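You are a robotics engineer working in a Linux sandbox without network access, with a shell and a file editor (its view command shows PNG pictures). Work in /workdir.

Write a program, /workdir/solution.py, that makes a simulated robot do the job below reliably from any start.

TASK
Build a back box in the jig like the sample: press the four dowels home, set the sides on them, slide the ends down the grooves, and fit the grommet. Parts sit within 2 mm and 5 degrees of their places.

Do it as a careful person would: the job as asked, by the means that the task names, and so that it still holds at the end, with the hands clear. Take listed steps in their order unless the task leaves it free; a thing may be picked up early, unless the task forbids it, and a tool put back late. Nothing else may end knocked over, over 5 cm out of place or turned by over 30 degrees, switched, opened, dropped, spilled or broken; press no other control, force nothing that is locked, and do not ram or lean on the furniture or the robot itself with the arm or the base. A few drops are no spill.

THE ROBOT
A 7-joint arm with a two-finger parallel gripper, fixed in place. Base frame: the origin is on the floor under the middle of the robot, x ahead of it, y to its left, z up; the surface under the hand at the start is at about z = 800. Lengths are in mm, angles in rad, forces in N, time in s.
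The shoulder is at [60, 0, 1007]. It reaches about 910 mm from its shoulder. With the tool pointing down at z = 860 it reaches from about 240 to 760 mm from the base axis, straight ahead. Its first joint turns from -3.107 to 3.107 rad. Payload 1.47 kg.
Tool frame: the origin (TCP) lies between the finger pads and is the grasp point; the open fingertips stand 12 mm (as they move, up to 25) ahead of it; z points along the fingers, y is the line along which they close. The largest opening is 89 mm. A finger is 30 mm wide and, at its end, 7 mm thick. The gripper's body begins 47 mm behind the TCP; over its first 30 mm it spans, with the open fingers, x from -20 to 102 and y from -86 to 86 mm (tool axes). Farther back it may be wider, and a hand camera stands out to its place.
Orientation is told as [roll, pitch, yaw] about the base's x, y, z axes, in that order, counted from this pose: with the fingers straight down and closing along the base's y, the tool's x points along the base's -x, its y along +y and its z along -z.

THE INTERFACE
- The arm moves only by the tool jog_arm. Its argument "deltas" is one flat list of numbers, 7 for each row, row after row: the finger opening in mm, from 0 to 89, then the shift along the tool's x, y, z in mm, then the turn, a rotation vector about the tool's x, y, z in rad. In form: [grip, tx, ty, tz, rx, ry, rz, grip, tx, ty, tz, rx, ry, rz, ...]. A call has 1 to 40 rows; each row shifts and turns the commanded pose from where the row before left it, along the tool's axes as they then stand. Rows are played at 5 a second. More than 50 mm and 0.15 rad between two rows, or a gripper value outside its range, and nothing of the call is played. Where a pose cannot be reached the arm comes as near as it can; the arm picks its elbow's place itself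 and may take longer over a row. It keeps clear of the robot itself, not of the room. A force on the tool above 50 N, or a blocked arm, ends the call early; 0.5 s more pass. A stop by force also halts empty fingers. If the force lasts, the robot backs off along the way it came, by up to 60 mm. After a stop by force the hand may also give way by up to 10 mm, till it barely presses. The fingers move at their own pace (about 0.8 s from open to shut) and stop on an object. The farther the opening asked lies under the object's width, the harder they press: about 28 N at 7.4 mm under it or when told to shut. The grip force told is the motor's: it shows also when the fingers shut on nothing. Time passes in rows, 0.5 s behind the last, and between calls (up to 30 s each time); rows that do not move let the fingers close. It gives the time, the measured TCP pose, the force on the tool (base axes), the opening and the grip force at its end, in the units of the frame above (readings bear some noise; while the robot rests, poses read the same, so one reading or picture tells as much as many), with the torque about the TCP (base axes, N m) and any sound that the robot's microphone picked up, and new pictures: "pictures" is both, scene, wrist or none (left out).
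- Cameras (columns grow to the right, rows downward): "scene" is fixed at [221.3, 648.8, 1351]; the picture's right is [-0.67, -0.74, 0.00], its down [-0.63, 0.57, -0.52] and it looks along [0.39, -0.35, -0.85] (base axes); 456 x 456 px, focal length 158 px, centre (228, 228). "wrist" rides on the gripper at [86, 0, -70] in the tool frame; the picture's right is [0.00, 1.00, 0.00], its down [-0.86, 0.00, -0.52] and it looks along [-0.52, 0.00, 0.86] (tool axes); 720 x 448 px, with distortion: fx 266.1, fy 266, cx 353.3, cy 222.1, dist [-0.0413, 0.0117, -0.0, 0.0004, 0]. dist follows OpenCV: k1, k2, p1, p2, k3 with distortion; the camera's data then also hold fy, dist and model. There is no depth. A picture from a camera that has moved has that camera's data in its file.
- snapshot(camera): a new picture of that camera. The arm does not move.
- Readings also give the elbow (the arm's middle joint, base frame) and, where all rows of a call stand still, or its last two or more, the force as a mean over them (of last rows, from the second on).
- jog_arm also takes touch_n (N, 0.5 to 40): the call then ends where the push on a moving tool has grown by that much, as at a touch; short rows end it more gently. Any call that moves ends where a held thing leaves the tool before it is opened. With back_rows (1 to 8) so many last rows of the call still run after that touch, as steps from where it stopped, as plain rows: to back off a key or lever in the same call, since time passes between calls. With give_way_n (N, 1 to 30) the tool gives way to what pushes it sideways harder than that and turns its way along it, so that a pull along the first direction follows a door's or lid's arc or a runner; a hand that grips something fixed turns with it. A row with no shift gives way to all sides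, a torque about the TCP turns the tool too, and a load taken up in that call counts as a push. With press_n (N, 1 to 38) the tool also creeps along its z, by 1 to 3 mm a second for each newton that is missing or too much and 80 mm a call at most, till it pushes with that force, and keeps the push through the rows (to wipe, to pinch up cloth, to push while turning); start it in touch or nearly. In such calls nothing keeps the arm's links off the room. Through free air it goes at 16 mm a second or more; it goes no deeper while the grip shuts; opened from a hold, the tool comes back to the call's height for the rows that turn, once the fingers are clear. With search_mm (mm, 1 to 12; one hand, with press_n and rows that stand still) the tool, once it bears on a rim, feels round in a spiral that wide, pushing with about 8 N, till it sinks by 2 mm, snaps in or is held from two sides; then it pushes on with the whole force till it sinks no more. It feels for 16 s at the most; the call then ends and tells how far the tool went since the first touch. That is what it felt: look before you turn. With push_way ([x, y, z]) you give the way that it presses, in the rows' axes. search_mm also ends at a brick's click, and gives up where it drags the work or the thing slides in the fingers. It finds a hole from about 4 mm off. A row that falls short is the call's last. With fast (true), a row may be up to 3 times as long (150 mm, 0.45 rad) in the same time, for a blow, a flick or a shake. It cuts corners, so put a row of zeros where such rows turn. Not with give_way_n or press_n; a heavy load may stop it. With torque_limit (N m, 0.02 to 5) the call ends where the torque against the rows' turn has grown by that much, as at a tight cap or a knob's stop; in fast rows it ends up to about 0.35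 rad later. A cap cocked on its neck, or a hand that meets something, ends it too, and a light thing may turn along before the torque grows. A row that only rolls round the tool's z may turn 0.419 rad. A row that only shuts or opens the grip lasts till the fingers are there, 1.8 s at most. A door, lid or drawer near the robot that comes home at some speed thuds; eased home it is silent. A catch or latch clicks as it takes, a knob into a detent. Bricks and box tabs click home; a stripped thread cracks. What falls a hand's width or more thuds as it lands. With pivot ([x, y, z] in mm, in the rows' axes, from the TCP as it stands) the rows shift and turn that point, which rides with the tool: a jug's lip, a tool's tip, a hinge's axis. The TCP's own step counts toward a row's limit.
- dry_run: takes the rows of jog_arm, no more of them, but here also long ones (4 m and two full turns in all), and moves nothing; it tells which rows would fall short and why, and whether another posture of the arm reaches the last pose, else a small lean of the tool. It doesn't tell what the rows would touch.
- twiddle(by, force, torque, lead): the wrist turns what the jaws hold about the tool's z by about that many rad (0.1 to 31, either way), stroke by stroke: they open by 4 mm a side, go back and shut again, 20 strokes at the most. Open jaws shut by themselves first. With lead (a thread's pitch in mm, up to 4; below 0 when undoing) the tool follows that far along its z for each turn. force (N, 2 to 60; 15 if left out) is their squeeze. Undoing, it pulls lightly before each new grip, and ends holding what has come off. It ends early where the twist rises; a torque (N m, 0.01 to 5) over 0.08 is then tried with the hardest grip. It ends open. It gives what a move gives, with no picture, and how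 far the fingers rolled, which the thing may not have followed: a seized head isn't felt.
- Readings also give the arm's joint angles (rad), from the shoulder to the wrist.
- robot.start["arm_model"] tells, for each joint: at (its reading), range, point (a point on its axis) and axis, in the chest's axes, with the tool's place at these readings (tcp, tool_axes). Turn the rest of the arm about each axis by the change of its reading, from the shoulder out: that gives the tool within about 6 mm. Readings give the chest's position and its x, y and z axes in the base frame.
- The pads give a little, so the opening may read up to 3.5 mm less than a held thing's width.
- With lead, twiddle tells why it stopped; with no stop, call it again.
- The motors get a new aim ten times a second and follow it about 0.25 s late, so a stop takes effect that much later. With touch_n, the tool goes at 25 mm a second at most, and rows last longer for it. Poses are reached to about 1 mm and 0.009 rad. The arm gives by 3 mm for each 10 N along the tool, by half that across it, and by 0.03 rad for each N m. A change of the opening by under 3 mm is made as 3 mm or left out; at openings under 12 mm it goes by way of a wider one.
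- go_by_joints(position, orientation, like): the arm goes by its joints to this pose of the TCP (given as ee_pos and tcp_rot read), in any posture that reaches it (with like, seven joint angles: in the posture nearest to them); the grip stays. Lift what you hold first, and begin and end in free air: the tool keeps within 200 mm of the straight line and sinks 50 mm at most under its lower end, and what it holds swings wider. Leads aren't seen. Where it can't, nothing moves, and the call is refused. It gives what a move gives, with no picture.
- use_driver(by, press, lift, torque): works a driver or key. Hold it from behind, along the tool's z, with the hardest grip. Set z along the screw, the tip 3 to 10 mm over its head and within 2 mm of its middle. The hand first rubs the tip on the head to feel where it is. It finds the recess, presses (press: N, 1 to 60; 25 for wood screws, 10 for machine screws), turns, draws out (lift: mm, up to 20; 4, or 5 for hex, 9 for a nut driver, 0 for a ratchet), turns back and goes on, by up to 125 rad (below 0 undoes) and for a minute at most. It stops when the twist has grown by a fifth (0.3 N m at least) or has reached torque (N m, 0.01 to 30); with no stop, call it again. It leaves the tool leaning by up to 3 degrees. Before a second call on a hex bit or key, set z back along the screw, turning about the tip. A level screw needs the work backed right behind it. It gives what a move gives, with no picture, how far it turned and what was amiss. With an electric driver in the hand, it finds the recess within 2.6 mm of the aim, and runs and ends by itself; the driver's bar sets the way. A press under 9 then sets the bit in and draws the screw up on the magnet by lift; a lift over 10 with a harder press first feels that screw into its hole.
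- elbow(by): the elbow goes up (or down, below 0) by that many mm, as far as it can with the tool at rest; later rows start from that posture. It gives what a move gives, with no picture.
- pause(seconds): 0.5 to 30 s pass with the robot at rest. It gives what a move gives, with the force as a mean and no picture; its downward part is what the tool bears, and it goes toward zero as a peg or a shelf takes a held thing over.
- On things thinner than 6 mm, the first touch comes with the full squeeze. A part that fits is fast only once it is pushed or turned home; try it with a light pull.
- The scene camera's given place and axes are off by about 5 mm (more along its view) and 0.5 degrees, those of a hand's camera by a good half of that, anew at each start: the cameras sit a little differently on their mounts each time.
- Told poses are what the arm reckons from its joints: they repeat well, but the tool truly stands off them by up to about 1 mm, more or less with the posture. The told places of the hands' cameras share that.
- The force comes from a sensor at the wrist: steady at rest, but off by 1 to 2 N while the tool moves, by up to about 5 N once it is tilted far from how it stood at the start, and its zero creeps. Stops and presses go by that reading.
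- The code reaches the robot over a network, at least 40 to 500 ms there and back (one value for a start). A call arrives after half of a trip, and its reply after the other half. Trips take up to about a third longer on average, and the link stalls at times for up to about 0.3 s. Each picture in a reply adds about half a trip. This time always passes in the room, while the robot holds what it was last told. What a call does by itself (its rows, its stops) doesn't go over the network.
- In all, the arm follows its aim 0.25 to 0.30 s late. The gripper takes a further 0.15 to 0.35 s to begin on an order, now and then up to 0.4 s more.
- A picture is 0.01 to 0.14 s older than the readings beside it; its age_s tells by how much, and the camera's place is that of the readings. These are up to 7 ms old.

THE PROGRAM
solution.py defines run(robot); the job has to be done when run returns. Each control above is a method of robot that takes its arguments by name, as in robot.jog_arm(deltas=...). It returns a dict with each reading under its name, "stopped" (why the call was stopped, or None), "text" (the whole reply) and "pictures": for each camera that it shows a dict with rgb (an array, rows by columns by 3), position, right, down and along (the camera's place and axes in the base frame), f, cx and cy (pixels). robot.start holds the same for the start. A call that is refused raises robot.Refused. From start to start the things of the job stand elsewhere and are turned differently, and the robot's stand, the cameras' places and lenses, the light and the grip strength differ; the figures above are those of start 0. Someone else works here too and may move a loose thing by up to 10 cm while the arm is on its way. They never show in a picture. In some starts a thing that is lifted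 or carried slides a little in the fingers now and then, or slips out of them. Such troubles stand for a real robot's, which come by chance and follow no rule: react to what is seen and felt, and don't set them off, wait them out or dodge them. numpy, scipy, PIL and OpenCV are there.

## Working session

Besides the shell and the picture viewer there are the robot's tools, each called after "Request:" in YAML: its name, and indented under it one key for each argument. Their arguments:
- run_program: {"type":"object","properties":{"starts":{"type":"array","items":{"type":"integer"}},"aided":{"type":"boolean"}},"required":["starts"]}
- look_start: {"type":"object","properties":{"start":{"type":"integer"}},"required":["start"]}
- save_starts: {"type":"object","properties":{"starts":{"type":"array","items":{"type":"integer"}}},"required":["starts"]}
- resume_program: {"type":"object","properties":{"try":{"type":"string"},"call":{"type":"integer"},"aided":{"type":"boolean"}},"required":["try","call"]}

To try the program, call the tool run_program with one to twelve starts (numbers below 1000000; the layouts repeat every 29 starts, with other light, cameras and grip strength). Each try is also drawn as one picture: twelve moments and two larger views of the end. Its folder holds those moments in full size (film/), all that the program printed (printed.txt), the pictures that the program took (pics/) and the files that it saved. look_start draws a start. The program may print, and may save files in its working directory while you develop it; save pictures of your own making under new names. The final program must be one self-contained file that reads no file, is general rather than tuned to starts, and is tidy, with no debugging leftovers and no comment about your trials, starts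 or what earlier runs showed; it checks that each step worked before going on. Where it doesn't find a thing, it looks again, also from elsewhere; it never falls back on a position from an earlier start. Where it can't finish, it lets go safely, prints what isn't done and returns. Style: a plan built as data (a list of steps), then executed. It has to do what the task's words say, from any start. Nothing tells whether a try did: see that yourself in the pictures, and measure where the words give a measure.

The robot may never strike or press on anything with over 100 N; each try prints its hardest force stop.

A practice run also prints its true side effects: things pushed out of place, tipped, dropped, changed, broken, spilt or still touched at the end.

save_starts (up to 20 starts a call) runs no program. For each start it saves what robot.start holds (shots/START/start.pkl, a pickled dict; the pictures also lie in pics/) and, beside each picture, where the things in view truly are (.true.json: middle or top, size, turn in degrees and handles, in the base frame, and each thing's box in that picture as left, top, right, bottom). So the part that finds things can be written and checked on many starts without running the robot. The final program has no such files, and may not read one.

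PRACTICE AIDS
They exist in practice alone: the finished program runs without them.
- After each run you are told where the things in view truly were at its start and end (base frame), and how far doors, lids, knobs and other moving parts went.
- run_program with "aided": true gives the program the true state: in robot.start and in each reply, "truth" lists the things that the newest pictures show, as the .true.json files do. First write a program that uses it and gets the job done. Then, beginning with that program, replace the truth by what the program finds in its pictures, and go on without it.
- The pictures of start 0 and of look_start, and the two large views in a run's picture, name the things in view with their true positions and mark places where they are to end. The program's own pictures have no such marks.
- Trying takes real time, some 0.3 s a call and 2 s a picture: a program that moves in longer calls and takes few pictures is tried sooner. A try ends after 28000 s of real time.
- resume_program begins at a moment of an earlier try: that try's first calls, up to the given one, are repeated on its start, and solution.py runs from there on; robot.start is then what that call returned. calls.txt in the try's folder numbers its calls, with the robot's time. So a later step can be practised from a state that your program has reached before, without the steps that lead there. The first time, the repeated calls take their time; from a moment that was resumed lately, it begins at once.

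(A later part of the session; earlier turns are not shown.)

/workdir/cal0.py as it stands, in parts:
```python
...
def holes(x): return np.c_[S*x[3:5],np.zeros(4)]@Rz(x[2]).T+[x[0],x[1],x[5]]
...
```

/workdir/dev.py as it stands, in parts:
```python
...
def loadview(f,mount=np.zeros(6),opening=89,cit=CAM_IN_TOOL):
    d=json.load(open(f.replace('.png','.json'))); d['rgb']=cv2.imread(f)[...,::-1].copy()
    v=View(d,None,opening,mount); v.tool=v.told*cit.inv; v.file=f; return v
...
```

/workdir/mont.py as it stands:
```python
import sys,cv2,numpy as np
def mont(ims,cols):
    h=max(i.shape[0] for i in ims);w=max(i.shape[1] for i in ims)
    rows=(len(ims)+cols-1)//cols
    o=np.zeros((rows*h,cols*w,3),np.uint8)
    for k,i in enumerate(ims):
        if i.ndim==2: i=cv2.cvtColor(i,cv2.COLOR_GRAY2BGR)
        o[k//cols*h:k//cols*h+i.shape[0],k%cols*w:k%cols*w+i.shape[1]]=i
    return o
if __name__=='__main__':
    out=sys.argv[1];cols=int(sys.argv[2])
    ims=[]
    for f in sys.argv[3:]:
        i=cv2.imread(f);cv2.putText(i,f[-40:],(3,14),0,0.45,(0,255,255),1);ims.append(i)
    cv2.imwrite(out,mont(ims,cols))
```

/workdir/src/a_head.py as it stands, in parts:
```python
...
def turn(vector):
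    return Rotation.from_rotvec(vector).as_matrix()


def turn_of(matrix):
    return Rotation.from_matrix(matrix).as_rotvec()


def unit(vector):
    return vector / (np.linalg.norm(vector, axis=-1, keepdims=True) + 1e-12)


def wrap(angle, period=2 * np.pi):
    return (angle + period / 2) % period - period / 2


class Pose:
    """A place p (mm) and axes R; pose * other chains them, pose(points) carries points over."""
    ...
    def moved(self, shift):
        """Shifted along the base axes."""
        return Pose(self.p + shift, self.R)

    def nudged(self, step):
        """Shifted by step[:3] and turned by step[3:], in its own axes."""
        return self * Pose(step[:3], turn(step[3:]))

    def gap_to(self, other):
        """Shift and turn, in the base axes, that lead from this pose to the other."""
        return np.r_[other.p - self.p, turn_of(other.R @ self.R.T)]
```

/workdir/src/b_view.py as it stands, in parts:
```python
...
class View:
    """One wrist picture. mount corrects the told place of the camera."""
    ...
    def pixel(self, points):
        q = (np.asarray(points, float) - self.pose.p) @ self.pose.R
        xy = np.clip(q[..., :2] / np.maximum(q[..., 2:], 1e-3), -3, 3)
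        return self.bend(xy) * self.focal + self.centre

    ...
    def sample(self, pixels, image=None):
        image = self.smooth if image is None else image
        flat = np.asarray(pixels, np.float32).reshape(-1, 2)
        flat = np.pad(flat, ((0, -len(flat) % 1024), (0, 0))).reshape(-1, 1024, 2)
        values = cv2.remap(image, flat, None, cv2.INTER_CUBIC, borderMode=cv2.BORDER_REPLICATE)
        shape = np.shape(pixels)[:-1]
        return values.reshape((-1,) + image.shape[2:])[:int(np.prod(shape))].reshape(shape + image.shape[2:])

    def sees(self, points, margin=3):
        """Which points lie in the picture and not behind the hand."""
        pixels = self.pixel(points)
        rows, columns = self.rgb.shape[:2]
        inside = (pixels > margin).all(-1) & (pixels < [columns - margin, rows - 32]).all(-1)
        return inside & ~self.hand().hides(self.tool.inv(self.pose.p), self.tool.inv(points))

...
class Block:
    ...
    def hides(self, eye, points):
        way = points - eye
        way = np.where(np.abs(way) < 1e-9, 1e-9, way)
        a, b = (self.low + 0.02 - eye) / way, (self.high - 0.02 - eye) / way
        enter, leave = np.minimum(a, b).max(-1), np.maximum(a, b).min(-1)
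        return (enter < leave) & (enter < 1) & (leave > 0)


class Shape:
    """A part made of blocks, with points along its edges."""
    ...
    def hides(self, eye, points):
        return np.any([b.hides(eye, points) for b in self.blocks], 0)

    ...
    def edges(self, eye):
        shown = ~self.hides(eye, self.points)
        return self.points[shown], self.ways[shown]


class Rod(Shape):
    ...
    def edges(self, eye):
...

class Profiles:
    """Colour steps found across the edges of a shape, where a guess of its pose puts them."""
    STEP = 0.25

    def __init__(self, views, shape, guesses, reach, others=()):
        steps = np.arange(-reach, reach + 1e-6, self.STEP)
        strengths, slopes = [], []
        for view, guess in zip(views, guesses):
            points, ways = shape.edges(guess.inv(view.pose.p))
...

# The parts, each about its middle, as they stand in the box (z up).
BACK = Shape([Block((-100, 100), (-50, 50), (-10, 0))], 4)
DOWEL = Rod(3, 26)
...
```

View /workdir/v/a.png

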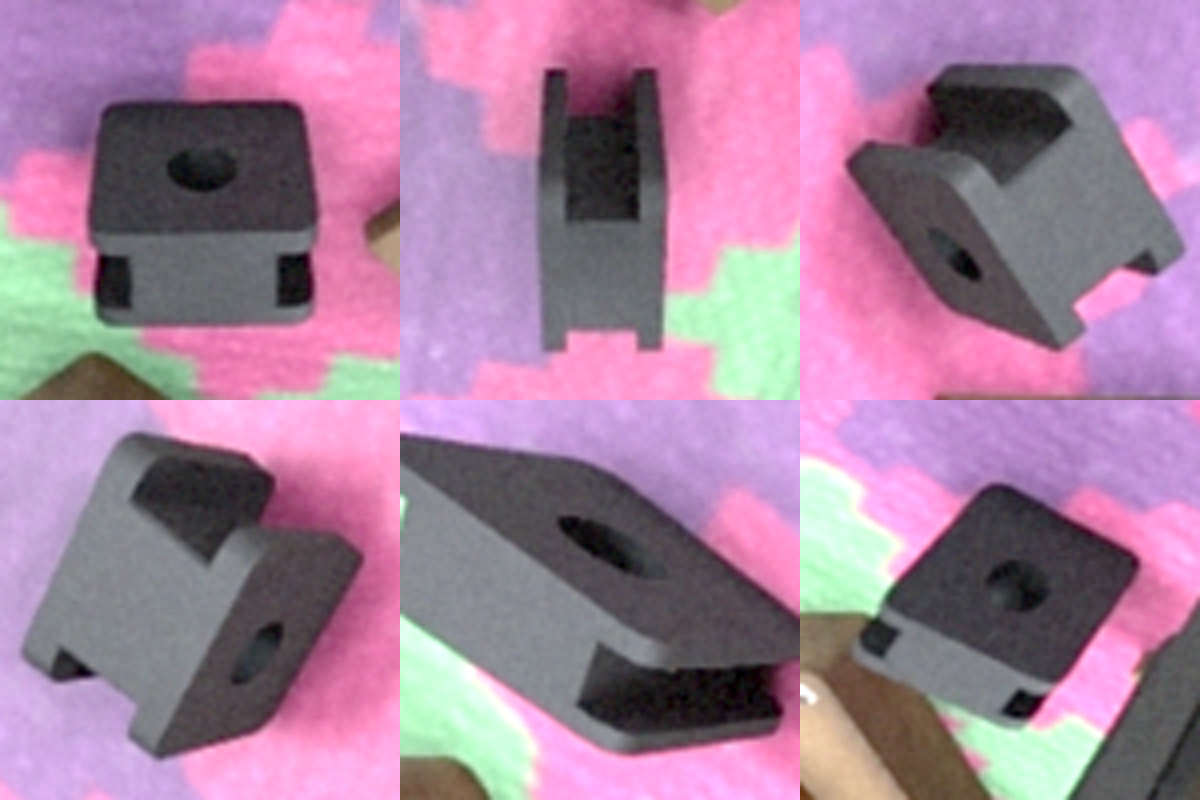

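```bash
cd /workdir && python3 - <<'E'
s=open('src/b_view.py').read()
a=s.index('class Profiles:'); b=s.index('# The parts, each')
new='''class Plate(Shape):
    """The top of the plywood back: its outline and its holes."""

    def __init__(self, length, width, holes, radius):
        super().__init__([Block((-length / 2, length / 2), (-width / 2, width / 2), (-10, 0))], 4)
        top = self.points[:, 2] == 0
        spokes = np.array([turn(a * UP) @ X for a in np.linspace(0, 2 * np.pi, 12, endpoint=False)])
        self.points = np.vstack([self.points[top]] + [(x, y, 0) + radius * spokes for x, y in holes])
        self.ways = np.vstack([self.ways[top]] + [np.cross(UP, spokes)] * len(holes))


class Profiles:
    """The colour steps across a shape's edges, where a guess of its pose puts them in one view."""
    STEP = 0.25

    def __init__(self, view, shape, guess, reach, others=()):
        self.steps = np.arange(-reach, reach + 1e-6, self.STEP)
        points, ways = shape.edges(guess.inv(view.pose.p))
        shown = view.sees(guess(points))
        for other, pose in others:
            shown &= ~other.hides(pose.inv(view.pose.p), pose.inv(guess(points)))
        self.points, ways = points[shown], ways[shown]
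        self.pixels = view.pixel(guess(self.points))
        along = unit(view.pixel(guess(self.points + 0.1 * ways)) - self.pixels)
        self.across = along[:, ::-1] * [1, -1]
        grid = (self.pixels[:, None, None] + self.across[:, None, None] * self.steps[:, None, None]
                + along[:, None, None] * np.array([-1.2, 0, 1.2])[:, None])
        colour = np.sqrt(np.maximum(view.sample(grid).mean(2), 0) + 8)
        self.strength = np.linalg.norm(np.gradient(colour, self.STEP, axis=1), axis=-1)
        self.slope = np.stack([self.offsets(view, guess.nudged(n)) / n.sum()
                               for n in np.diag([0.1] * 3 + [0.001] * 3)], -1)

    def offsets(self, view, pose):
        return ((view.pixel(pose(self.points)) - self.pixels) * self.across).sum(-1)

    def support(self, nudges):
        """For each nudge of the pose, how much of the edges then lies on colour steps."""
        index = np.rint((nudges @ self.slope.T - self.steps[0]) / self.STEP).astype(int)
        worth = self.strength / (self.strength + 0.4)
        values = worth[np.arange(len(worth)), np.clip(index, 0, len(self.steps) - 1)]
        return np.where((index >= 0) & (index < len(self.steps)), values, 0.15).sum(-1)

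    def peaks(self):
        """Offset (pixels) and weight of the colour step that each edge point belongs to."""
        near = self.strength * np.exp(-(self.steps / self.steps[-1]) ** 2)
        rows = np.arange(len(near))
        index = np.clip(near.argmax(1), 2, len(self.steps) - 3)
        a, b, c = (self.strength[rows, index + k] for k in (-2, 0, 2))
        shift = np.clip((a - c) / np.minimum(a - 2 * b + c, -1e-6), -2, 2)
        return np.stack([self.steps[index] + shift * self.STEP, (b / (b + 0.4)) ** 2 * (b > 0.12)])


def fit(views, shape, guess, slack, others=()):
    """Lays a shape's edges on the pictures; slack is how far off the guess may be, in its own six axes.

    Returns the pose and the share of the edge points that then lie on an edge in the pictures.
    """
    slack = np.array(slack, float)
    free = slack > 0

    def profiles(pose, reach):
        found = [Profiles(view, shape, pose, reach, others) for view in views]
        return found, np.vstack([f.slope for f in found])

    _, slope = profiles(guess, 1)
    if len(slope) < 8:
        return guess, 0.0
    found, _ = profiles(guess, np.clip(np.ceil(np.percentile(np.abs(slope) @ slack, 80)), 3, 40))
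    random, spread, best = np.random.default_rng(0), slack, np.zeros((1, 6))
    for count in (4000, 1000, 1000, 1000, 500):
        trials = best[random.integers(len(best), size=count)] + random.uniform(-1, 1, (count, 6)) * spread
        trials = np.vstack([best, np.clip(trials, -slack, slack)])
        best = trials[np.argsort(-sum(f.support(trials) for f in found))[:12]]
        spread = spread * 0.4
    total = best[0]
    pose, prior = guess.nudged(total), np.diag(0.1 / slack[free] ** 2)
    for reach in (2, 1.5, 1.5):
        found, slope = profiles(pose, reach)
        if len(slope) < 8:
            return guess, 0.0
        offsets, weights = np.hstack([f.peaks() for f in found])
        step = np.zeros(6)
        for _ in range(6):
            misfit = offsets - slope @ step
            weighted = slope[:, free].T * weights / (1 + (misfit / 0.5) ** 2)
            step[free] = np.linalg.solve(weighted @ slope[:, free] + prior, weighted @ offsets - prior @ total[free])
        pose, total = pose.nudged(step), total + step
    return pose, float(np.mean((np.abs(misfit) < 0.6) & (weights > 0.08)))


def calibrate(views, back, height):
    """Finds the back and the camera's true place on the hand together, from views turned several ways."""
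    marks = []
    for view in views:
        pose, share = fit([view], BACK, back, (6, 6, 6, 0.015, 0.015, 0.03))
        if share > 0.5:
            found = Profiles(view, BACK, pose, 1.5)
            marks.append((view, found, *found.peaks()))
    if len(marks) < 3:
        return None

    def misfit(values):
        pose, parts = Pose((*values[:2], height), yaw=values[2]), [values[3:6] / 10, values[6:] / 0.01]
        for view, found, offsets, weights in marks:
            view.pose = view.told.nudged(values[3:])
            parts.append((found.offsets(view, pose) - offsets) * np.sqrt(weights))
        return np.concatenate(parts)

    values = least_squares(misfit, np.r_[back.p[:2], back.yaw, np.zeros(6)], x_scale="jac").x
    values = least_squares(misfit, values, x_scale="jac", loss="soft_l1", f_scale=0.3).x
    note("calib", values, len(marks), "rms", np.sqrt(np.mean(misfit(values) ** 2)))  #dev
    return Pose((*values[:2], height), yaw=values[2]), values[3:]


'''
s=s[:a]+new+s[b:]
s=s.replace("BACK = Shape([Block((-100, 100), (-50, 50), (-10, 0))], 4)","HOLES = [(x, y) for y in (44, -44) for x in (-62, 62)]\nBACK = Plate(200, 100, HOLES, 3.1)")
s=s.replace("""        flat = np.pad(flat, ((0, -len(flat) % 1024), (0, 0))).reshape(-1, 1024, 2)""","""        flat = np.pad(flat, ((0, 1024 - len(flat) % 1024), (0, 0))).reshape(-1, 1024, 2)""")
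open('src/b_view.py','w').write(s)
E
cat > src/d_arm.py <<'E'

# ---------------------------------------------------------------- the arm

class Trouble(Exception):
    """A step did not go as it should."""


def grasp(point, heading, lean=0.0):
    """The tool at a point, fingers down, the camera toward heading; lean tips the fingers that way."""
    return Pose(point, turn(heading * UP) @ turn(-lean * Y) @ np.diag([1.0, -1.0, -1.0]))


class Arm:
    """Moves the tool to poses, keeps track of the commanded one, and allows for the arm's give."""
    JOINT_STIFFNESS = np.array([3100, 1170, 820, 1250, 320, 285, 1e4])  # N m per rad
    GIVE_ALONG, GIVE_ROUND = 0.36, 0.015  # mm per N, rad per N m
    REACH = 642  # shoulder to wrist, with the elbow still a little bent

    def __init__(self, robot):
        self.robot, self.model = robot, robot.start["arm_model"]
        self.joint_points = np.array(self.model["point"]) + robot.start["chest position"]
        self.shoulder = self.joint_points[0]
        self.mount, self.zero = np.zeros(6), np.zeros(6)
        self.opening = 89
        self.read(robot.start)
        self.aim = self.pose

    def read(self, reply):
        self.reply = reply
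        self.pose = Pose(reply["ee_pos"], Rotation.from_euler("xyz", reply["tcp_rot"]).as_matrix() @ FINGERS_DOWN)
        self.width = reply["width"]
        self.raw = np.r_[reply.get("mean force", reply["contact_force"]), reply["torque"]]
        self.clicked = bool(reply.get("heard"))
        picture = (reply.get("pictures") or {}).get("wrist")
        self.view = View(picture, self.pose, self.width, self.mount) if picture else None

    @property
    def load(self):
        """Force and torque on the tool."""
        return self.raw - self.zero

    def tare(self):
        self.zero = self.raw.copy()

    def move(self, *goals, step=40, still=0, look=False, touch=None):
        """Goes through the goals in straight lines. Returns whether a touch ended the move."""
        rows, last = [], self.aim
        for goal in goals:
            gap = last.gap_to(goal)
            shift, spin = gap[:3], last.R.T @ gap[3:]
            most = 0.3 if np.linalg.norm(spin[:2]) + np.linalg.norm(shift) < 1e-9 else 0.14
            count = max(1, int(np.ceil(max(np.linalg.norm(shift) / step, np.linalg.norm(spin) / most))))
            rows += [[self.opening, *(shift / count @ last.R @ turn(spin * k / count)), *(spin / count)]
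                     for k in range(count)]
            last = goal
        rows += [[self.opening] + [0] * 6] * (max(still, 2) if look else still)
        while rows:
            part, rows = rows[:40], rows[40:]
            options = {"touch_n": touch} if touch else {}
            if look and not rows:
                options["pictures"] = "wrist"
            self.read(self.robot.jog_arm(deltas=[float(v) for row in part for v in row], **options))
            stopped = self.reply.get("stopped")
            if stopped and touch and "as was asked" in stopped:
                way = unit(last.p - self.aim.p)
                self.aim = self.aim.moved(way * (way @ (self.pose.p - self.aim.p)))
                trace(self)  #dev
                return True
            if stopped:
                self.aim = self.pose
                trace(self)  #dev
                raise Trouble(stopped)
            self.aim = last if not rows else self.aim  #dev
            trace(self)  #dev
        self.aim = last
        return False

    def fingers(self, opening, **options):
        self.opening = opening
        self.move(still=2, **options)

    def outward(self, point):
        return np.arctan2(*(point - self.shoulder)[1::-1])

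    def bearing(self, pose):
        """Where the camera stands round the tool, counted from outward; the wrist can't pass half a turn."""
        return wrap(np.arctan2(-pose.R[0, 1], pose.R[1, 1]) + np.pi - self.outward(pose.p))

    def travel(self, goal, height, **options):
        """Up to that height, across while turning the way that the wrist allows, and down to the goal."""
        start = self.aim.moved(UP * max(0, height - self.aim.p[2]))
        end = goal.moved(UP * max(0, height - goal.p[2]))
        swing = self.bearing(end) - self.bearing(start) + wrap(self.outward(end.p) - self.outward(start.p))
        rest = turn_of(turn(-swing * UP) @ end.R @ start.R.T)
        count = 1 + int(abs(swing) / 1.4)
        way = [Pose(start.p + (end.p - start.p) * t, turn(swing * t * UP) @ turn(rest * t) @ start.R)
               for t in np.arange(1, count + 1) / count]
        rise = [start, start] if start.p[2] > self.aim.p[2] + 5 else []
        sink = [end, goal] if end.p[2] > goal.p[2] + 1 else []
        self.move(*rise, *way, *sink, **options)
        self.check_arrival()

    def check_arrival(self):
        gap = self.pose.gap_to(self.aim)
        far = np.linalg.norm(gap[:3]) + 100 * np.linalg.norm(gap[3:])
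        if far > 4:
            goal, self.aim = self.aim, self.pose
            self.move(goal, still=2, look=self.view is not None)

    def reaches(self, pose):
        hand = pose(0, 0, -247)
        inward = self.shoulder - hand
        wrist = hand + 76 * unit(inward - (inward @ pose.R[:, 2]) * pose.R[:, 2])
        return np.linalg.norm(wrist - self.shoulder) < self.REACH

    def settle(self, goal, point=(0, 0, 0), within=0.4, tries=3):
        """Brings a point of the tool over its place at the goal, as closely as the motors allow."""
        if np.abs(self.aim.gap_to(goal) * [1, 1, 1, 100, 100, 100]).max() > 1.5:
            self.move(goal, step=10, still=2)
        for _ in range(tries):
            gap = (goal(point) - self.pose(point)) * [1, 1, 0]
            if np.abs(gap).max() < within:
                break
            self.move(self.aim.moved(gap), still=2)

    def compliance(self):
        """How the tool gives (mm, rad) for a force and torque on it, in this posture."""
        chain, columns = Pose(), []
        changes = np.array(self.reply["joint angles"]) - self.model["at"]
        for axis, point, change in zip(np.array(self.model["axis"]), self.joint_points, changes):
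            columns.append(np.r_[np.cross(chain.R @ axis, self.pose.p - chain(point)) / 1000, chain.R @ axis])
            chain = chain * Pose(point - turn(axis * change) @ point, turn(axis * change))
        jacobian = np.array(columns).T
        give = jacobian / self.JOINT_STIFFNESS @ jacobian.T
        give[:3] *= 1000
        give[:3, :3] += self.GIVE_ALONG * np.outer(self.pose.R[:, 2], self.pose.R[:, 2])
        give[3:, 3:] += self.GIVE_ROUND * np.eye(3)
        return give

    def bear(self, goal, force, point, **options):
        """Aims so that the tool stands plumb over the goal, at its present height, pushing down at point."""
        give = self.compliance()
        lever = goal.R @ np.array(point, float) / 1000
        off = self.aim.gap_to(self.pose) + give @ (np.r_[force * UP, np.cross(lever, force * UP)] - self.load)
        place = np.r_[goal.p[:2], self.pose.p[2]]
        self.move(Pose(place - off[:3], turn(-off[3:]) @ goal.R), step=4, still=2, **options)

    def press(self, goal, force, point, rise=6):
        """Pushes straight down, harder and harder, until the force or the goal is reached or it clicks."""
        for _ in range(30):
            self.bear(goal, min(max(self.load[2], 0) + rise, force + 1), point)
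            if self.clicked or self.load[2] > force - 1.5 or self.pose.p[2] < goal.p[2]:
                break
        return self.clicked
E
cat > src/z_dev.py <<'E'

import pickle, sys, inspect
np.set_printoptions(suppress=True, linewidth=220, precision=2)
DEV = dict(n=0, log=[], ref=Pose(), quiet=False)
def note(*a): print('   ', *[round(float(x), 2) if isinstance(x, (float, np.floating)) else x for x in a])
def fmt(P, ref=None):
    Q = (ref or DEV['ref']).inv * P
    return f'{Q.p.round(2)} rpy {Rotation.from_matrix(Q.R).as_euler("xyz", degrees=True).round(2)}'
def trace(arm):
    DEV['n'] += 1; r = DEV['ref']; o = arm.reply
    who = '<'.join(f.function for f in inspect.stack(0)[2:4])
    DEV['log'].append(dict({k: v for k, v in o.items() if k not in ('pictures', 'truth')}, aim=(arm.aim.p, arm.aim.R), load=arm.load, who=who, mount=arm.mount, pic=arm.view is not None, ref=(r.p, r.R)))
    R = r.R.T @ arm.pose.R
    f1 = lambda v, n=1: '[' + ' '.join(f'{x:.{n}f}' for x in v) + ']'
    print(DEV['n'], who[:22], f1(r.inv(arm.pose.p)), 'a' + f1((arm.aim.p - arm.pose.p) @ r.R), 'z' + f1(np.degrees(R[:2, 2])), 'h%.1f' % np.degrees(np.arctan2(R[0, 1], -R[1, 1])),
          'F' + f1(arm.load[:3] @ r.R), 'T' + f1(arm.load[3:] @ r.R, 2), 'w', o['width'], (o.get('stopped') or '')[:70], o.get('heard') or '', 'PIC' if arm.view else '')
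def truth(arm, name):
    T = arm.reply.get('truth') or []
    if isinstance(T, dict): T = T['things']
    return [Pose(t['centre'], yaw=np.radians(t['yaw'])) for t in T if t['name'] == name]
E
cat > t3.py <<'E'
from dev import *
exec(open('src/z_dev.py').read())
F=sorted(glob.glob('runs/004_start1/pics/*wrist.png'))+sorted(glob.glob('runs/005_start1/pics/*wrist.png'))[-10:]; V=[loadview(f) for f in F]
J=Pose((381.2,480.53,816.),yaw=-.66)
for sel in ([1,2,3,4,11],[15,16,21,22,23,24],[15,16,22,24],[15,22,24]):
    for h in (815,816): print(calibrate([V[i] for i in sel],J,h)[1]*[1,1,1,1000,1000,1000])
a=Arm.__new__(Arm); a.shoulder=np.array([60,0,1007.])
for h in (0,.5,2,-3): print(a.bearing(grasp(np.array([500,0,900]),h)), grasp(np.array([500,0,900]),h,.2).R[:,2], grasp(np.array([500,0,900]),h).R[:,0])
E
python3 t3.py
```

```text
Traceback (most recent call last):
  File "/workdir/t3.py", line 6, in <module>
    for h in (815,816): print(calibrate([V[i] for i in sel],J,h)[1]*[1,1,1,1000,1000,1000])
                              ~~~~~~~~~^^^^^^^^^^^^^^^^^^^^^^^^^
  File "/workdir/src/b_view.py", line 259, in calibrate
    note("calib", values, len(marks), "rms", np.sqrt(np.mean(misfit(values) ** 2)))  #dev
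    ^^^^
NameError: name 'note' is not defined. Did you mean: 'None'?
```

```bash
cd /workdir && sed -i 's/\[a-y\]_\*/[a-z]_*/' dev.py && python3 - <<'E'
s=open('dev.py').read(); s=s[:s.index('def fmt(')]; open('dev.py','w').write(s)
s=open('src/d_arm.py').read()
s=s.replace("np.arctan2(-pose.R[0, 1], pose.R[1, 1]) + np.pi - self.outward","np.arctan2(pose.R[0, 1], -pose.R[1, 1]) - self.outward")
open('src/d_arm.py','w').write(s)
E
sed -i '2d' t3.py; python3 t3.py
```

```text
    calib [380.77 480.5   -0.67  -2.88  -2.23   2.66   0.     0.     0.01] 5 rms 0.51
[-2.88 -2.23  2.66  0.05  2.11  6.32]
    calib [380.84 480.46  -0.67  -2.93  -1.68   1.81   0.     0.     0.01] 5 rms 0.45
[-2.93 -1.68  1.81  0.21  1.99  6.28]
    calib [380.54 481.41  -0.66  -1.49  -1.48   3.2    0.     0.    -0.  ] 6 rms 0.46
[-1.49 -1.48  3.2   2.41  2.34 -0.33]
    calib [380.54 481.41  -0.66  -1.47  -0.96   2.36   0.     0.    -0.  ] 6 rms 0.47
[-1.47 -0.96  2.36  2.41  2.22 -0.26]
    calib [380.58 481.51  -0.66  -1.35  -1.61   3.21   0.     0.     0.  ] 4 rms 0.43
[-1.35 -1.61  3.21  1.47  1.75  0.63]
    calib [380.58 481.51  -0.66  -1.33  -1.11   2.36   0.     0.     0.  ] 4 rms 0.43
[-1.33 -1.11  2.36  1.39  1.64  0.68]
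    calib [380.57 481.54  -0.66  -1.08  -1.55   3.24   0.     0.    -0.  ] 3 rms 0.43
[-1.08 -1.55  3.24  1.98  0.5  -0.24]
    calib [380.57 481.55  -0.66  -1.08  -1.04   2.39   0.     0.    -0.  ] 3 rms 0.43
[-1.08 -1.04  2.39  1.96  0.53 -0.21]
0.0 [ 0.2   0.   -0.98] [1. 0. 0.]
0.5 [ 0.17  0.1  -0.98] [0.88 0.48 0.  ]
2.0 [-0.08  0.18 -0.98] [-0.42  0.91  0.  ]
-3.0 [-0.2  -0.03 -0.98] [-0.99 -0.14  0.  ]
```

```bash
cd /workdir && cat > src/f_job.py <<'E'

class Job:
    def __init__(self, robot):
        self.arm = Arm(robot)
        self.back = None
        self.placed = {}
        self.held = None

    @property
    def ahead(self):
        return self.back.yaw + np.pi / 2

    def others(self):
        return [(shape, self.back * pose) for shape, pose in self.placed.values()]

    def look(self, point, heading, lean=0.0, clear=80):
        arm = self.arm
        goal = grasp(point, heading, lean)
        while not arm.reaches(goal):
            out = arm.outward(goal.p)
            goal = Pose(goal.p, turn(0.03 * np.array([np.sin(out), -np.cos(out), 0])) @ goal.R)
        arm.travel(goal, self.back.p[2] + clear, look=True, still=3)
        return arm.view

    def survey(self):
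        arm = self.arm
        self.known = {n: truth(arm, n) for n in ("plywood back", "grooved side", "cable grommet")}
        out = arm.outward(arm.pose.p)
        arm.travel(grasp(arm.shoulder * [1, 1, 0] + turn(out * UP) @ (450, 0, 1150), out, 0.35), 0, look=True)
        b = (truth(arm, "plywood back") or self.known["plywood back"])[0]
        self.back = DEV["ref"] = b.moved(5 * UP)
        views = []
        for point, heading in (((10, -35, 110), np.pi / 2), ((0, -25, 70), np.pi), ((0, -25, 70), 0), ((-10, -35, 60), np.pi / 2)):
            views.append(self.look(self.back(point), self.back.yaw + heading, clear=60))
        arm.opening = 0
        arm.move(grasp(self.back(0, -20, 36), self.ahead), still=2)
        arm.tare()
        arm.move(arm.aim.moved(-20 * UP), step=1.5, touch=2)
        self.back, arm.mount = calibrate(views, self.back, arm.pose.p[2] - 25)
        DEV["ref"] = self.back
        for v in views:
            P, q = fit([v], BACK, self.back, (2, 2, 0, 0, 0, .01)); note("back", fmt(P), q)
        arm.opening = 89
        for point in ((-120, -100, 220), (-260, -100, 220), (160, -60, 220)):
            self.look(self.back(point), self.ahead, 0.3)
            for n in ("grooved side", "cable grommet"):
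                if len(truth(arm, n)) >= len(self.known[n]): self.known[n] = truth(arm, n)

    def lean_for(self, *spots):
        """The least lean with which the fingertips reach all these spots."""
        for lean in np.arange(0, 0.5, np.radians(1)):
            if all(self.arm.reaches(grasp(p, self.ahead, lean) * Pose((0, 0, -25))) for p in spots):
                break
        return lean

    def pick(self, shape, part, pinch, heading, lean, opening, slack, others=(), above=30):
        arm = self.arm
        tool = lambda: grasp(part(pinch), heading(part), lean) * Pose((0, 0, -25))
        arm.opening = opening
        arm.travel(tool().moved(above * UP), self.back.p[2] + 80, look=True, still=3)
        part, share = fit([arm.view], shape, part, slack, others)
        note("part", fmt(part), share)
        arm.tare()
        arm.move(tool(), step=10, still=2)
        arm.settle(tool(), (0, 0, 25))
        self.held = arm.pose.inv * part
        arm.fingers(0)

    def hover(self, shape, place, gap, slack, clear=45):
        arm = self.arm
        goal = self.back * place * self.held.inv
        arm.move(arm.aim.moved(12 * UP), step=4)
        arm.travel(goal.moved(gap * UP), max(goal.p[2] + gap, goal.p[2] + clear), look=True, still=3)
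        arm.tare()
        hand = arm.view.told * self.cit.inv if False else arm.pose
        part, share = fit([arm.view], shape, hand * self.held, slack)
        note("in hand", fmt(part, hand * self.held), share)
        back, share = fit([arm.view], BACK, self.back, (1.5, 1.5, 0, 0, 0, .01), self.others() + [(shape, part)])
        note("back", fmt(back), share)
        for name, (s, pose) in self.placed.items():
            P, q = fit([arm.view], s, back * pose, (1.5, 1.5, 1.5, 0, 0, 0 if s is DOWEL else .01), [(shape, part), (BACK, back)] + [(a, back * b) for n, (a, b) in self.placed.items() if n != name])
            if q: note(name, fmt(P, back * pose), q)
        return back, hand.inv * part

    def top_press(self, point, force, lean=0.0):
        arm = self.arm
        goal = grasp(point, self.ahead, lean) * Pose((0, 0, -25))
        arm.press(goal.moved(-2 * UP), force, (0, 0, 25), rise=7)

    def dowel(self, index):
        arm = self.arm
        place = Pose((*HOLES[index], 5))
        top = self.back(*HOLES[index], 18)
        lean = self.lean_for(top + 20 * UP)
        holder = [(Shape([Block((-60, 60), (-15, 15), (-16, -4))]), self.back * Pose((0, -125, 0)))]
        self.pick(DOWEL, self.back * Pose((-45 + 30 * index, -125, 1)), (0, 0, 2), lambda p: self.ahead, lean, 16, (2, 2, 0, 0, 0, 0), holder, above=25)
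        back, held = self.hover(DOWEL, place, 12, (1.5, 1.5, 0, 0, 0, 0), clear=35)
        goal = back * place * held.inv
        tip = held(0, 0, -13)
        arm.move(goal.moved(10 * UP), step=4, still=2)
        arm.settle(goal.moved(10 * UP), tip)
        arm.bear(goal, 0, tip) if False else None
        arm.move(arm.aim.moved(-5 * UP), step=2, still=2)
        arm.press(goal, 12, tip, rise=5)
        note("depth", -(back.inv(arm.pose(tip)))[2])
        arm.bear(goal, 1, tip)
        arm.fingers(16)
        tool = grasp(back(*HOLES[index], 18), self.ahead, lean) * Pose((0, 0, -25))
        arm.move(tool.moved(12 * UP), step=10)
        arm.fingers(0)
        arm.tare()
        arm.settle(tool.moved(12 * UP), (0, 0, 25), within=0.6)
        arm.move(arm.aim.moved(-12 * UP), step=1.5, touch=2)
        arm.press(tool.moved(-1 * UP), 40, (0, 0, 25), rise=7)
        note("top", back.inv(arm.pose(0, 0, 25)))
        arm.bear(tool, 0, (0, 0, 25))
        arm.move(tool.moved(15 * UP), step=10)
        self.placed["dowel%d" % index] = (DOWEL, place)

    def side(self, index):
        arm = self.arm
        place = [Pose((0, 44, 21), yaw=np.pi), Pose((0, -44, 21))][index]
        guess = self.known["grooved side"][index]
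        guess = Pose((*guess.p[:2], self.back.p[2] + 5), guess.R)
        h = arm.outward(guess.p) + wrap(guess.yaw - arm.outward(guess.p), np.pi)
        arm.opening = 30
        v = self.look(guess.p + 70 * UP, h)
        fits = [fit([v], SIDE, guess * Pose(yaw=a), (4, 4, 0, 0, 0, .04)) for a in (0, np.pi)]
        note("side", [(fmt(P), round(q, 2)) for P, q in fits])
        part = max(fits, key=lambda f: f[1])[0]
        self.pick(SIDE, part, (0, 0, 1), lambda p: h + wrap(p.yaw - h, np.pi), 0, 30, (2, 2, 0, 0, 0, .02), above=45)
        back, held = self.hover(SIDE, place, 24, (3, 1, 2, 0, .03, .01), clear=55)
        goal = back * place * self.held.inv
        tip = self.held(0, 0, -21)
        arm.move(goal.moved(21 * UP), step=4, still=2)
        arm.settle(goal.moved(21 * UP), tip)
        arm.move(arm.aim.moved(-21 * UP), step=1.5, touch=2)
        arm.move(look=True)
        arm.press(goal, 13, tip, rise=4)
        note("height", back.inv(arm.pose(tip)))
        arm.bear(goal, 1, tip)
        arm.fingers(30)
        arm.move(arm.aim.moved(35 * UP), step=10, look=True)
        arm.opening = 0
        for x in (0, -62, 62):
            tool = grasp(back(x, place.p[1], 42), self.ahead) * Pose((0, 0, -25))
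            arm.travel(tool.moved(22 * UP if x == 0 else 10 * UP), 0, still=2)
            arm.tare()
            arm.move(arm.aim.moved(-25 * UP), step=2, touch=2)
            arm.press(tool.moved(-1 * UP), 40, (0, 0, 25), rise=7)
            note("top", back.inv(arm.pose(0, 0, 25)))
            arm.bear(tool, 0, (0, 0, 25))
            arm.move(arm.aim.moved(10 * UP), step=10)
        self.placed["side%d" % index] = (SIDE, place)
E
cat > src/y_run.py <<'E'

def save(job, name):
    P = lambda p: (p.p.tolist(), p.R.tolist())
    pickle.dump(dict(call=DEV['n'], back=P(job.back), mount=job.arm.mount.tolist(), aim=P(job.arm.aim), opening=job.arm.opening,
                     placed={k: P(v[1]) for k, v in job.placed.items()}), open(f'state_{name}.pkl', 'wb'))
    print('STATE', name, DEV['n'])

def run(robot):
    job = Job(robot)
    try:
        job.survey(); save(job, 'survey')
        for i in range(4): job.dowel(i)
        save(job, 'dowels')
        for i in range(2): job.side(i)
        save(job, 'sides')
        job.look(job.back(0, -20, 110), job.ahead)
    finally:
        pickle.dump(DEV['log'], open('log.pkl', 'wb'))
E
cat > build.sh <<'E'
cat src/[a-z]_*.py > solution.py && python3 -c "import solution" && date
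E
sh build.sh
```

```text
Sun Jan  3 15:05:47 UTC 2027
```

Request:
run_program:
  starts: [1,0]
  aided: true

```text
start 1: the program crashed; ended at 127 s after 69 calls; force stops 0; side effects: none; picture: runs/009_start1/film.png
truly, at the start (base frame, mm): grooved side middle [244.0, 558.0, 821.0], turned 37.0 degrees; grooved side middle [119.0, 595.0, 821.0], turned 32.0 degrees; plain end middle [513.0, 358.0, 825.0], turned -38.0 degrees; notched end middle [550.0, 328.0, 825.0], turned -38.0 degrees; cable grommet middle [420.0, 339.0, 813.0], turned -171.0 degrees; wooden dowel middle [267.0, 412.0, 817.0], turned -38.0 degrees; wooden dowel middle [291.0, 393.0, 817.0], turned -38.0 degrees; wooden dowel middle [314.0, 375.0, 817.0], turned -38.0 degrees; wooden dowel middle [338.0, 356.0, 817.0], turned -38.0 degrees; plywood back middle [380.0, 482.0, 811.0], turned -38.0 degrees; sample box middle [662.0, 476.0, 826.0], turned -38.0 degrees; four-switch carton middle [405.0, 670.0, 815.0], turned 106.0 degrees; three-socket carton middle [495.0, 689.0, 829.0], turned -76.0 degrees
truly, at the end (base frame, mm): grooved side middle [244.0, 558.0, 821.0], turned 37.0 degrees; grooved side middle [119.0, 595.0, 821.0], turned 32.0 degrees; cable grommet middle [420.0, 339.0, 813.0], turned -171.0 degrees; wooden dowel middle [359.0, 555.0, 821.0], turned -36.0 degrees; wooden dowel middle [456.0, 478.0, 821.0], turned -38.0 degrees; wooden dowel middle [308.0, 417.0, 803.0], turned -7.0 degrees; wooden dowel middle [338.0, 356.0, 817.0], turned -38.0 degrees; plywood back middle [380.0, 482.0, 811.0], turned -38.0 degrees; four-switch carton middle [405.0, 670.0, 815.0], turned 106.0 degrees; two-socket carton middle [389.0, 727.0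, 815.0], turned 105.0 degrees; three-socket carton middle [495.0, 689.0, 829.0], turned -76.0 degrees; two-socket carton middle [256.0, 784.0, 815.0], turned -74.0 degrees; two-socket carton middle [373.0, 784.0, 815.0], turned -74.0 degrees; three-socket carton middle [475.0, 784.0, 835.0], turned -74.0 degrees; sample box middle [662.0, 476.0, 826.0], turned -38.0 degrees; four-switch carton middle [358.0, 841.0, 815.0], turned 105.0 degrees
ss [61.2 43.5 42.5] a[1.4 -5.1 -15.6] z[0.0 -0.3] h90.0 F[0.4 0.6 19.1] T[0.03 0.04 0.00] w 0.0  snap 
    top [61.81 43.2  17.5 ]
60 bear<dowel [62.3 44.5 43.1] a[0.3 -0.2 -0.1] z[-0.3 -0.4] h89.8 F[-0.4 -0.3 1.2] T[0.02 0.03 0.00] w 0.0   
61 dowel<run [61.4 43.8 58.2] a[0.0 0.4 -0.2] z[-0.2 -0.4] h89.8 F[0.1 0.0 0.0] T[0.00 0.03 0.00] w 0.0   
62 travel<pick [14.2 -125.2 53.1] a[0.8 0.2 -0.1] z[-0.1 0.0] h89.9 F[0.1 0.1 0.2] T[-0.01 0.03 0.00] w 16.0   PIC
    part [  15.67 -124.66    1.  ] rpy [0. 0. 0.] 0.83
63 pick<dowel [15.6 -125.5 28.2] a[0.0 0.8 -0.2] z[-0.1 0.0] h89.9 F[-0.1 -0.1 -0.1] T[0.03 -0.03 0.00] w 16.0   
64 settle<pick [15.3 -124.2 28.6] a[0.5 0.4 -0.6] z[-0.1 0.0] h89.9 F[-0.2 -0.3 0.0] T[0.03 -0.03 0.01] w 16.0   
65 settle<pick [15.2 -124.3 28.6] a[1.0 0.0 -0.6] z[-0.1 0.0] h89.9 F[-0.2 -0.3 0.0] T[0.03 -0.02 0.00] w 16.0   
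66 settle<pick [16.3 -124.9 28.4] a[0.4 0.3 -0.4] z[-0.1 0.0] h89.9 F[-0.1 -0.2 0.1] T[0.02 -0.01 0.00] w 16.0   
67 fingers<pick [16.0 -124.9 28.3] a[0.8 0.3 -0.3] z[-0.1 0.0] h89.9 F[-0.7 -0.2 0.0] T[0.03 0.05 0.00] w 6.0   
68 hover<dowel [16.3 -124.6 40.8] a[0.4 -0.1 -0.8] z[-0.1 0.1] h89.9 F[-0.0 -0.3 0.0] T[0.02 0.00 0.00] w 6.0   
69 travel<hover [-62.7 -45.2 57.4] a[0.0 0.0 0.0] z[-0.0 -0.2] h89.9 F[-0.2 -0.4 -0.1] T[0.06 -0.01 0.00] w 0.0 stopped in row 7: the held thing left the tool; the commanded pose is   PIC
Traceback (most recent call last):
  File "solution.py", line 655, in run
    for i in range(4): job.dowel(i)
                       ~~~~~~~~~^^^
  File "solution.py", line 586, in dowel
    back, held = self.hover(DOWEL, place, 12, (1.5, 1.5, 0, 0, 0, 0), clear=35)
                 ~~~~~~~~~~^^^^^^^^^^^^^^^^^^^^^^^^^^^^^^^^^^^^^^^^^^^^^^^^^^^^
  File "solution.py", line 562, in hover
    arm.travel(goal.moved(gap * UP), max(goal.p[2] + gap, goal.p[2] + clear), look=True, still=3)
    ~~~~~~~~~~^^^^^^^^^^^^^^^^^^^^^^^^^^^^^^^^^^^^^^^^^^^^^^^^^^^^^^^^^^^^^^^^^^^^^^^^^^^^^^^^^^^
  File "solution.py", line 435, in travel
    self.move(*rise, *way, *sink, **options)
    ~~~~~~~~~^^^^^^^^^^^^^^^^^^^^^^^^^^^^^^^
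  File "solution.py", line 407, in move
    raise Trouble(stopped)
<run_path>.Trouble: stopped in row 7: the held thing left the tool; the commanded pose is now the measured one

start 0: the program crashed; ended at 81 s after 36 calls; force stops 1, the hardest at 52 N; side effects: bb dowel1 is still touched; picture: runs/009_start0/film.png
truly, at the start (base frame, mm): grooved side middle [260.0, 555.0, 821.0], turned -114.0 degrees; grooved side middle [180.0, 648.0, 821.0], turned -160.0 degrees; plain end middle [531.0, 351.0, 825.0], turned -42.0 degrees; notched end middle [567.0, 319.0, 825.0], turned -42.0 degrees; cable grommet middle [555.0, 432.0, 813.0], turned 159.0 degrees; wooden dowel middle [290.0, 422.0, 817.0], turned -42.0 degrees; wooden dowel middle [312.0, 401.0, 817.0], turned -42.0 degrees; wooden dowel middle [335.0, 381.0, 817.0], turned -42.0 degrees; wooden dowel middle [357.0, 361.0, 817.0], turned -42.0 degrees; plywood back middle [408.0, 484.0, 811.0], turned -42.0 degrees
truly, at the end (base frame, mm): grooved side middle [260.0, 555.0, 821.0], turned -114.0 degrees; grooved side middle [180.0, 648.0, 821.0], turned -160.0 degrees; plain end middle [531.0, 351.0, 825.0], turned -42.0 degrees; cable grommet middle [555.0, 432.0, 813.0], turned 159.0 degrees; wooden dowel middle [392.0, 558.0, 821.0], turned -43.0 degrees; plywood back middle [408.0, 484.0, 811.0], turned -42.0 degrees; four-switch carton middle [445.0, 670.0, 815.0], turned 102.0 degrees; two-socket carton middle [433.0, 727.0, 815.0], turned 101.0 degrees; three-socket carton middle [537.0, 682.0, 829.0], turned -80.0 degrees; two-socket carton middle [422.0, 785.0, 815.0], turned -78.0 degrees; two-socket carton middle [304.0, 794.0, 815.0], turned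 -78.0 degrees; three-socket carton middle [523.0, 779.0, 835.0], turned -78.0 degrees; four-switch carton middle [410.0, 843.0, 815.0], turned 101.0 degrees; four-switch carton middle [292.0, 851.0, 815.0], turned 102.0 degrees; three-socket carton middle [508.0, 850.0, 835.0], turned -79.0 degrees; sample box middle [689.0, 458.0, 826.0], turned -42.0 degrees
-0.1 0.1 -1.0] z[0.0 0.1] h90.0 F[-0.4 -1.1 3.3] T[-0.02 0.02 0.00] w 6.0   
27 fingers<dowel [-60.9 44.4 35.6] a[-0.1 0.0 1.0] z[0.0 0.1] h90.0 F[0.0 -0.6 1.2] T[0.03 0.01 0.02] w 16.1   
28 dowel<run [-60.8 44.3 54.4] a[-0.9 0.2 0.6] z[0.0 0.1] h90.0 F[0.0 -0.1 0.1] T[0.01 0.01 0.01] w 16.1   
29 fingers<dowel [-60.9 44.4 54.4] a[-0.9 0.1 0.6] z[0.0 0.1] h90.0 F[0.0 -0.1 0.1] T[-0.01 0.02 0.01] w 0.0   
30 settle<dowel [-61.7 44.7 54.4] a[-0.9 -0.1 0.6] z[0.0 0.1] h90.0 F[-0.1 0.0 -0.1] T[-0.01 -0.02 0.00] w 0.0   
31 dowel<run [-62.2 45.2 50.1] a[-0.4 -0.6 0.0] z[0.0 0.1] h90.0 F[0.1 -0.1 0.6] T[0.00 0.00 0.00] w 0.0 stopped in row 6: the force on the tool changed by as much as was aske  
32 bear<press [-61.9 43.7 49.1] a[0.3 -1.4 -5.1] z[-0.1 -0.4] h90.0 F[-0.1 -0.3 6.2] T[0.02 -0.01 0.02] w 0.0   
33 bear<press [-61.4 44.1 48.3] a[0.4 -2.7 -10.4] z[0.1 -0.1] h90.0 F[-0.4 -0.3 11.8] T[0.02 -0.01 0.00] w 0.0   
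34 bear<press [-62.0 44.4 46.4] a[0.9 -4.3 -14.5] z[0.1 0.3] h89.9 F[-0.1 -0.2 16.0] T[0.05 -0.01 -0.01] w 0.0   
35 bear<press [-62.1 44.3 45.6] a[1.8 -5.6 -19.8] z[0.0 0.0] h89.9 F[-0.3 -0.1 22.5] T[0.04 0.01 -0.01] w 0.0   
36 bear<press [-61.5 43.6 42.7] a[0.0 0.0 0.0] z[-0.2 -0.3] h90.0 F[-0.1 0.2 1.4] T[0.00 0.01 0.00] w 0.0 stopped in row 3: the force on the tool passed its limit at 52 N (the  snap 
Traceback (most recent call last):
  File "solution.py", line 655, in run
    for i in range(4): job.dowel(i)
                       ~~~~~~~~~^^^
  File "solution.py", line 603, in dowel
    arm.press(tool.moved(-1 * UP), 40, (0, 0, 25), rise=7)
    ~~~~~~~~~^^^^^^^^^^^^^^^^^^^^^^^^^^^^^^^^^^^^^^^^^^^^^
  File "solution.py", line 486, in press
    self.bear(goal, min(max(self.load[2], 0) + rise, force + 1), point)
    ~~~~~~~~~^^^^^^^^^^^^^^^^^^^^^^^^^^^^^^^^^^^^^^^^^^^^^^^^^^^^^^^^^^
  File "solution.py", line 481, in bear
    self.move(Pose(place - off[:3], turn(-off[3:]) @ goal.R), step=4, still=2, **options)
    ~~~~~~~~~^^^^^^^^^^^^^^^^^^^^^^^^^^^^^^^^^^^^^^^^^^^^^^^^^^^^^^^^^^^^^^^^^^^^^^^^^^^^
  File "solution.py", line 407, in move
    raise Trouble(stopped)
<run_path>.Trouble: stopped in row 3: the force on the tool passed its limit at 52 N (the readings are from after the stop); the commanded pose is now the measured one
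```

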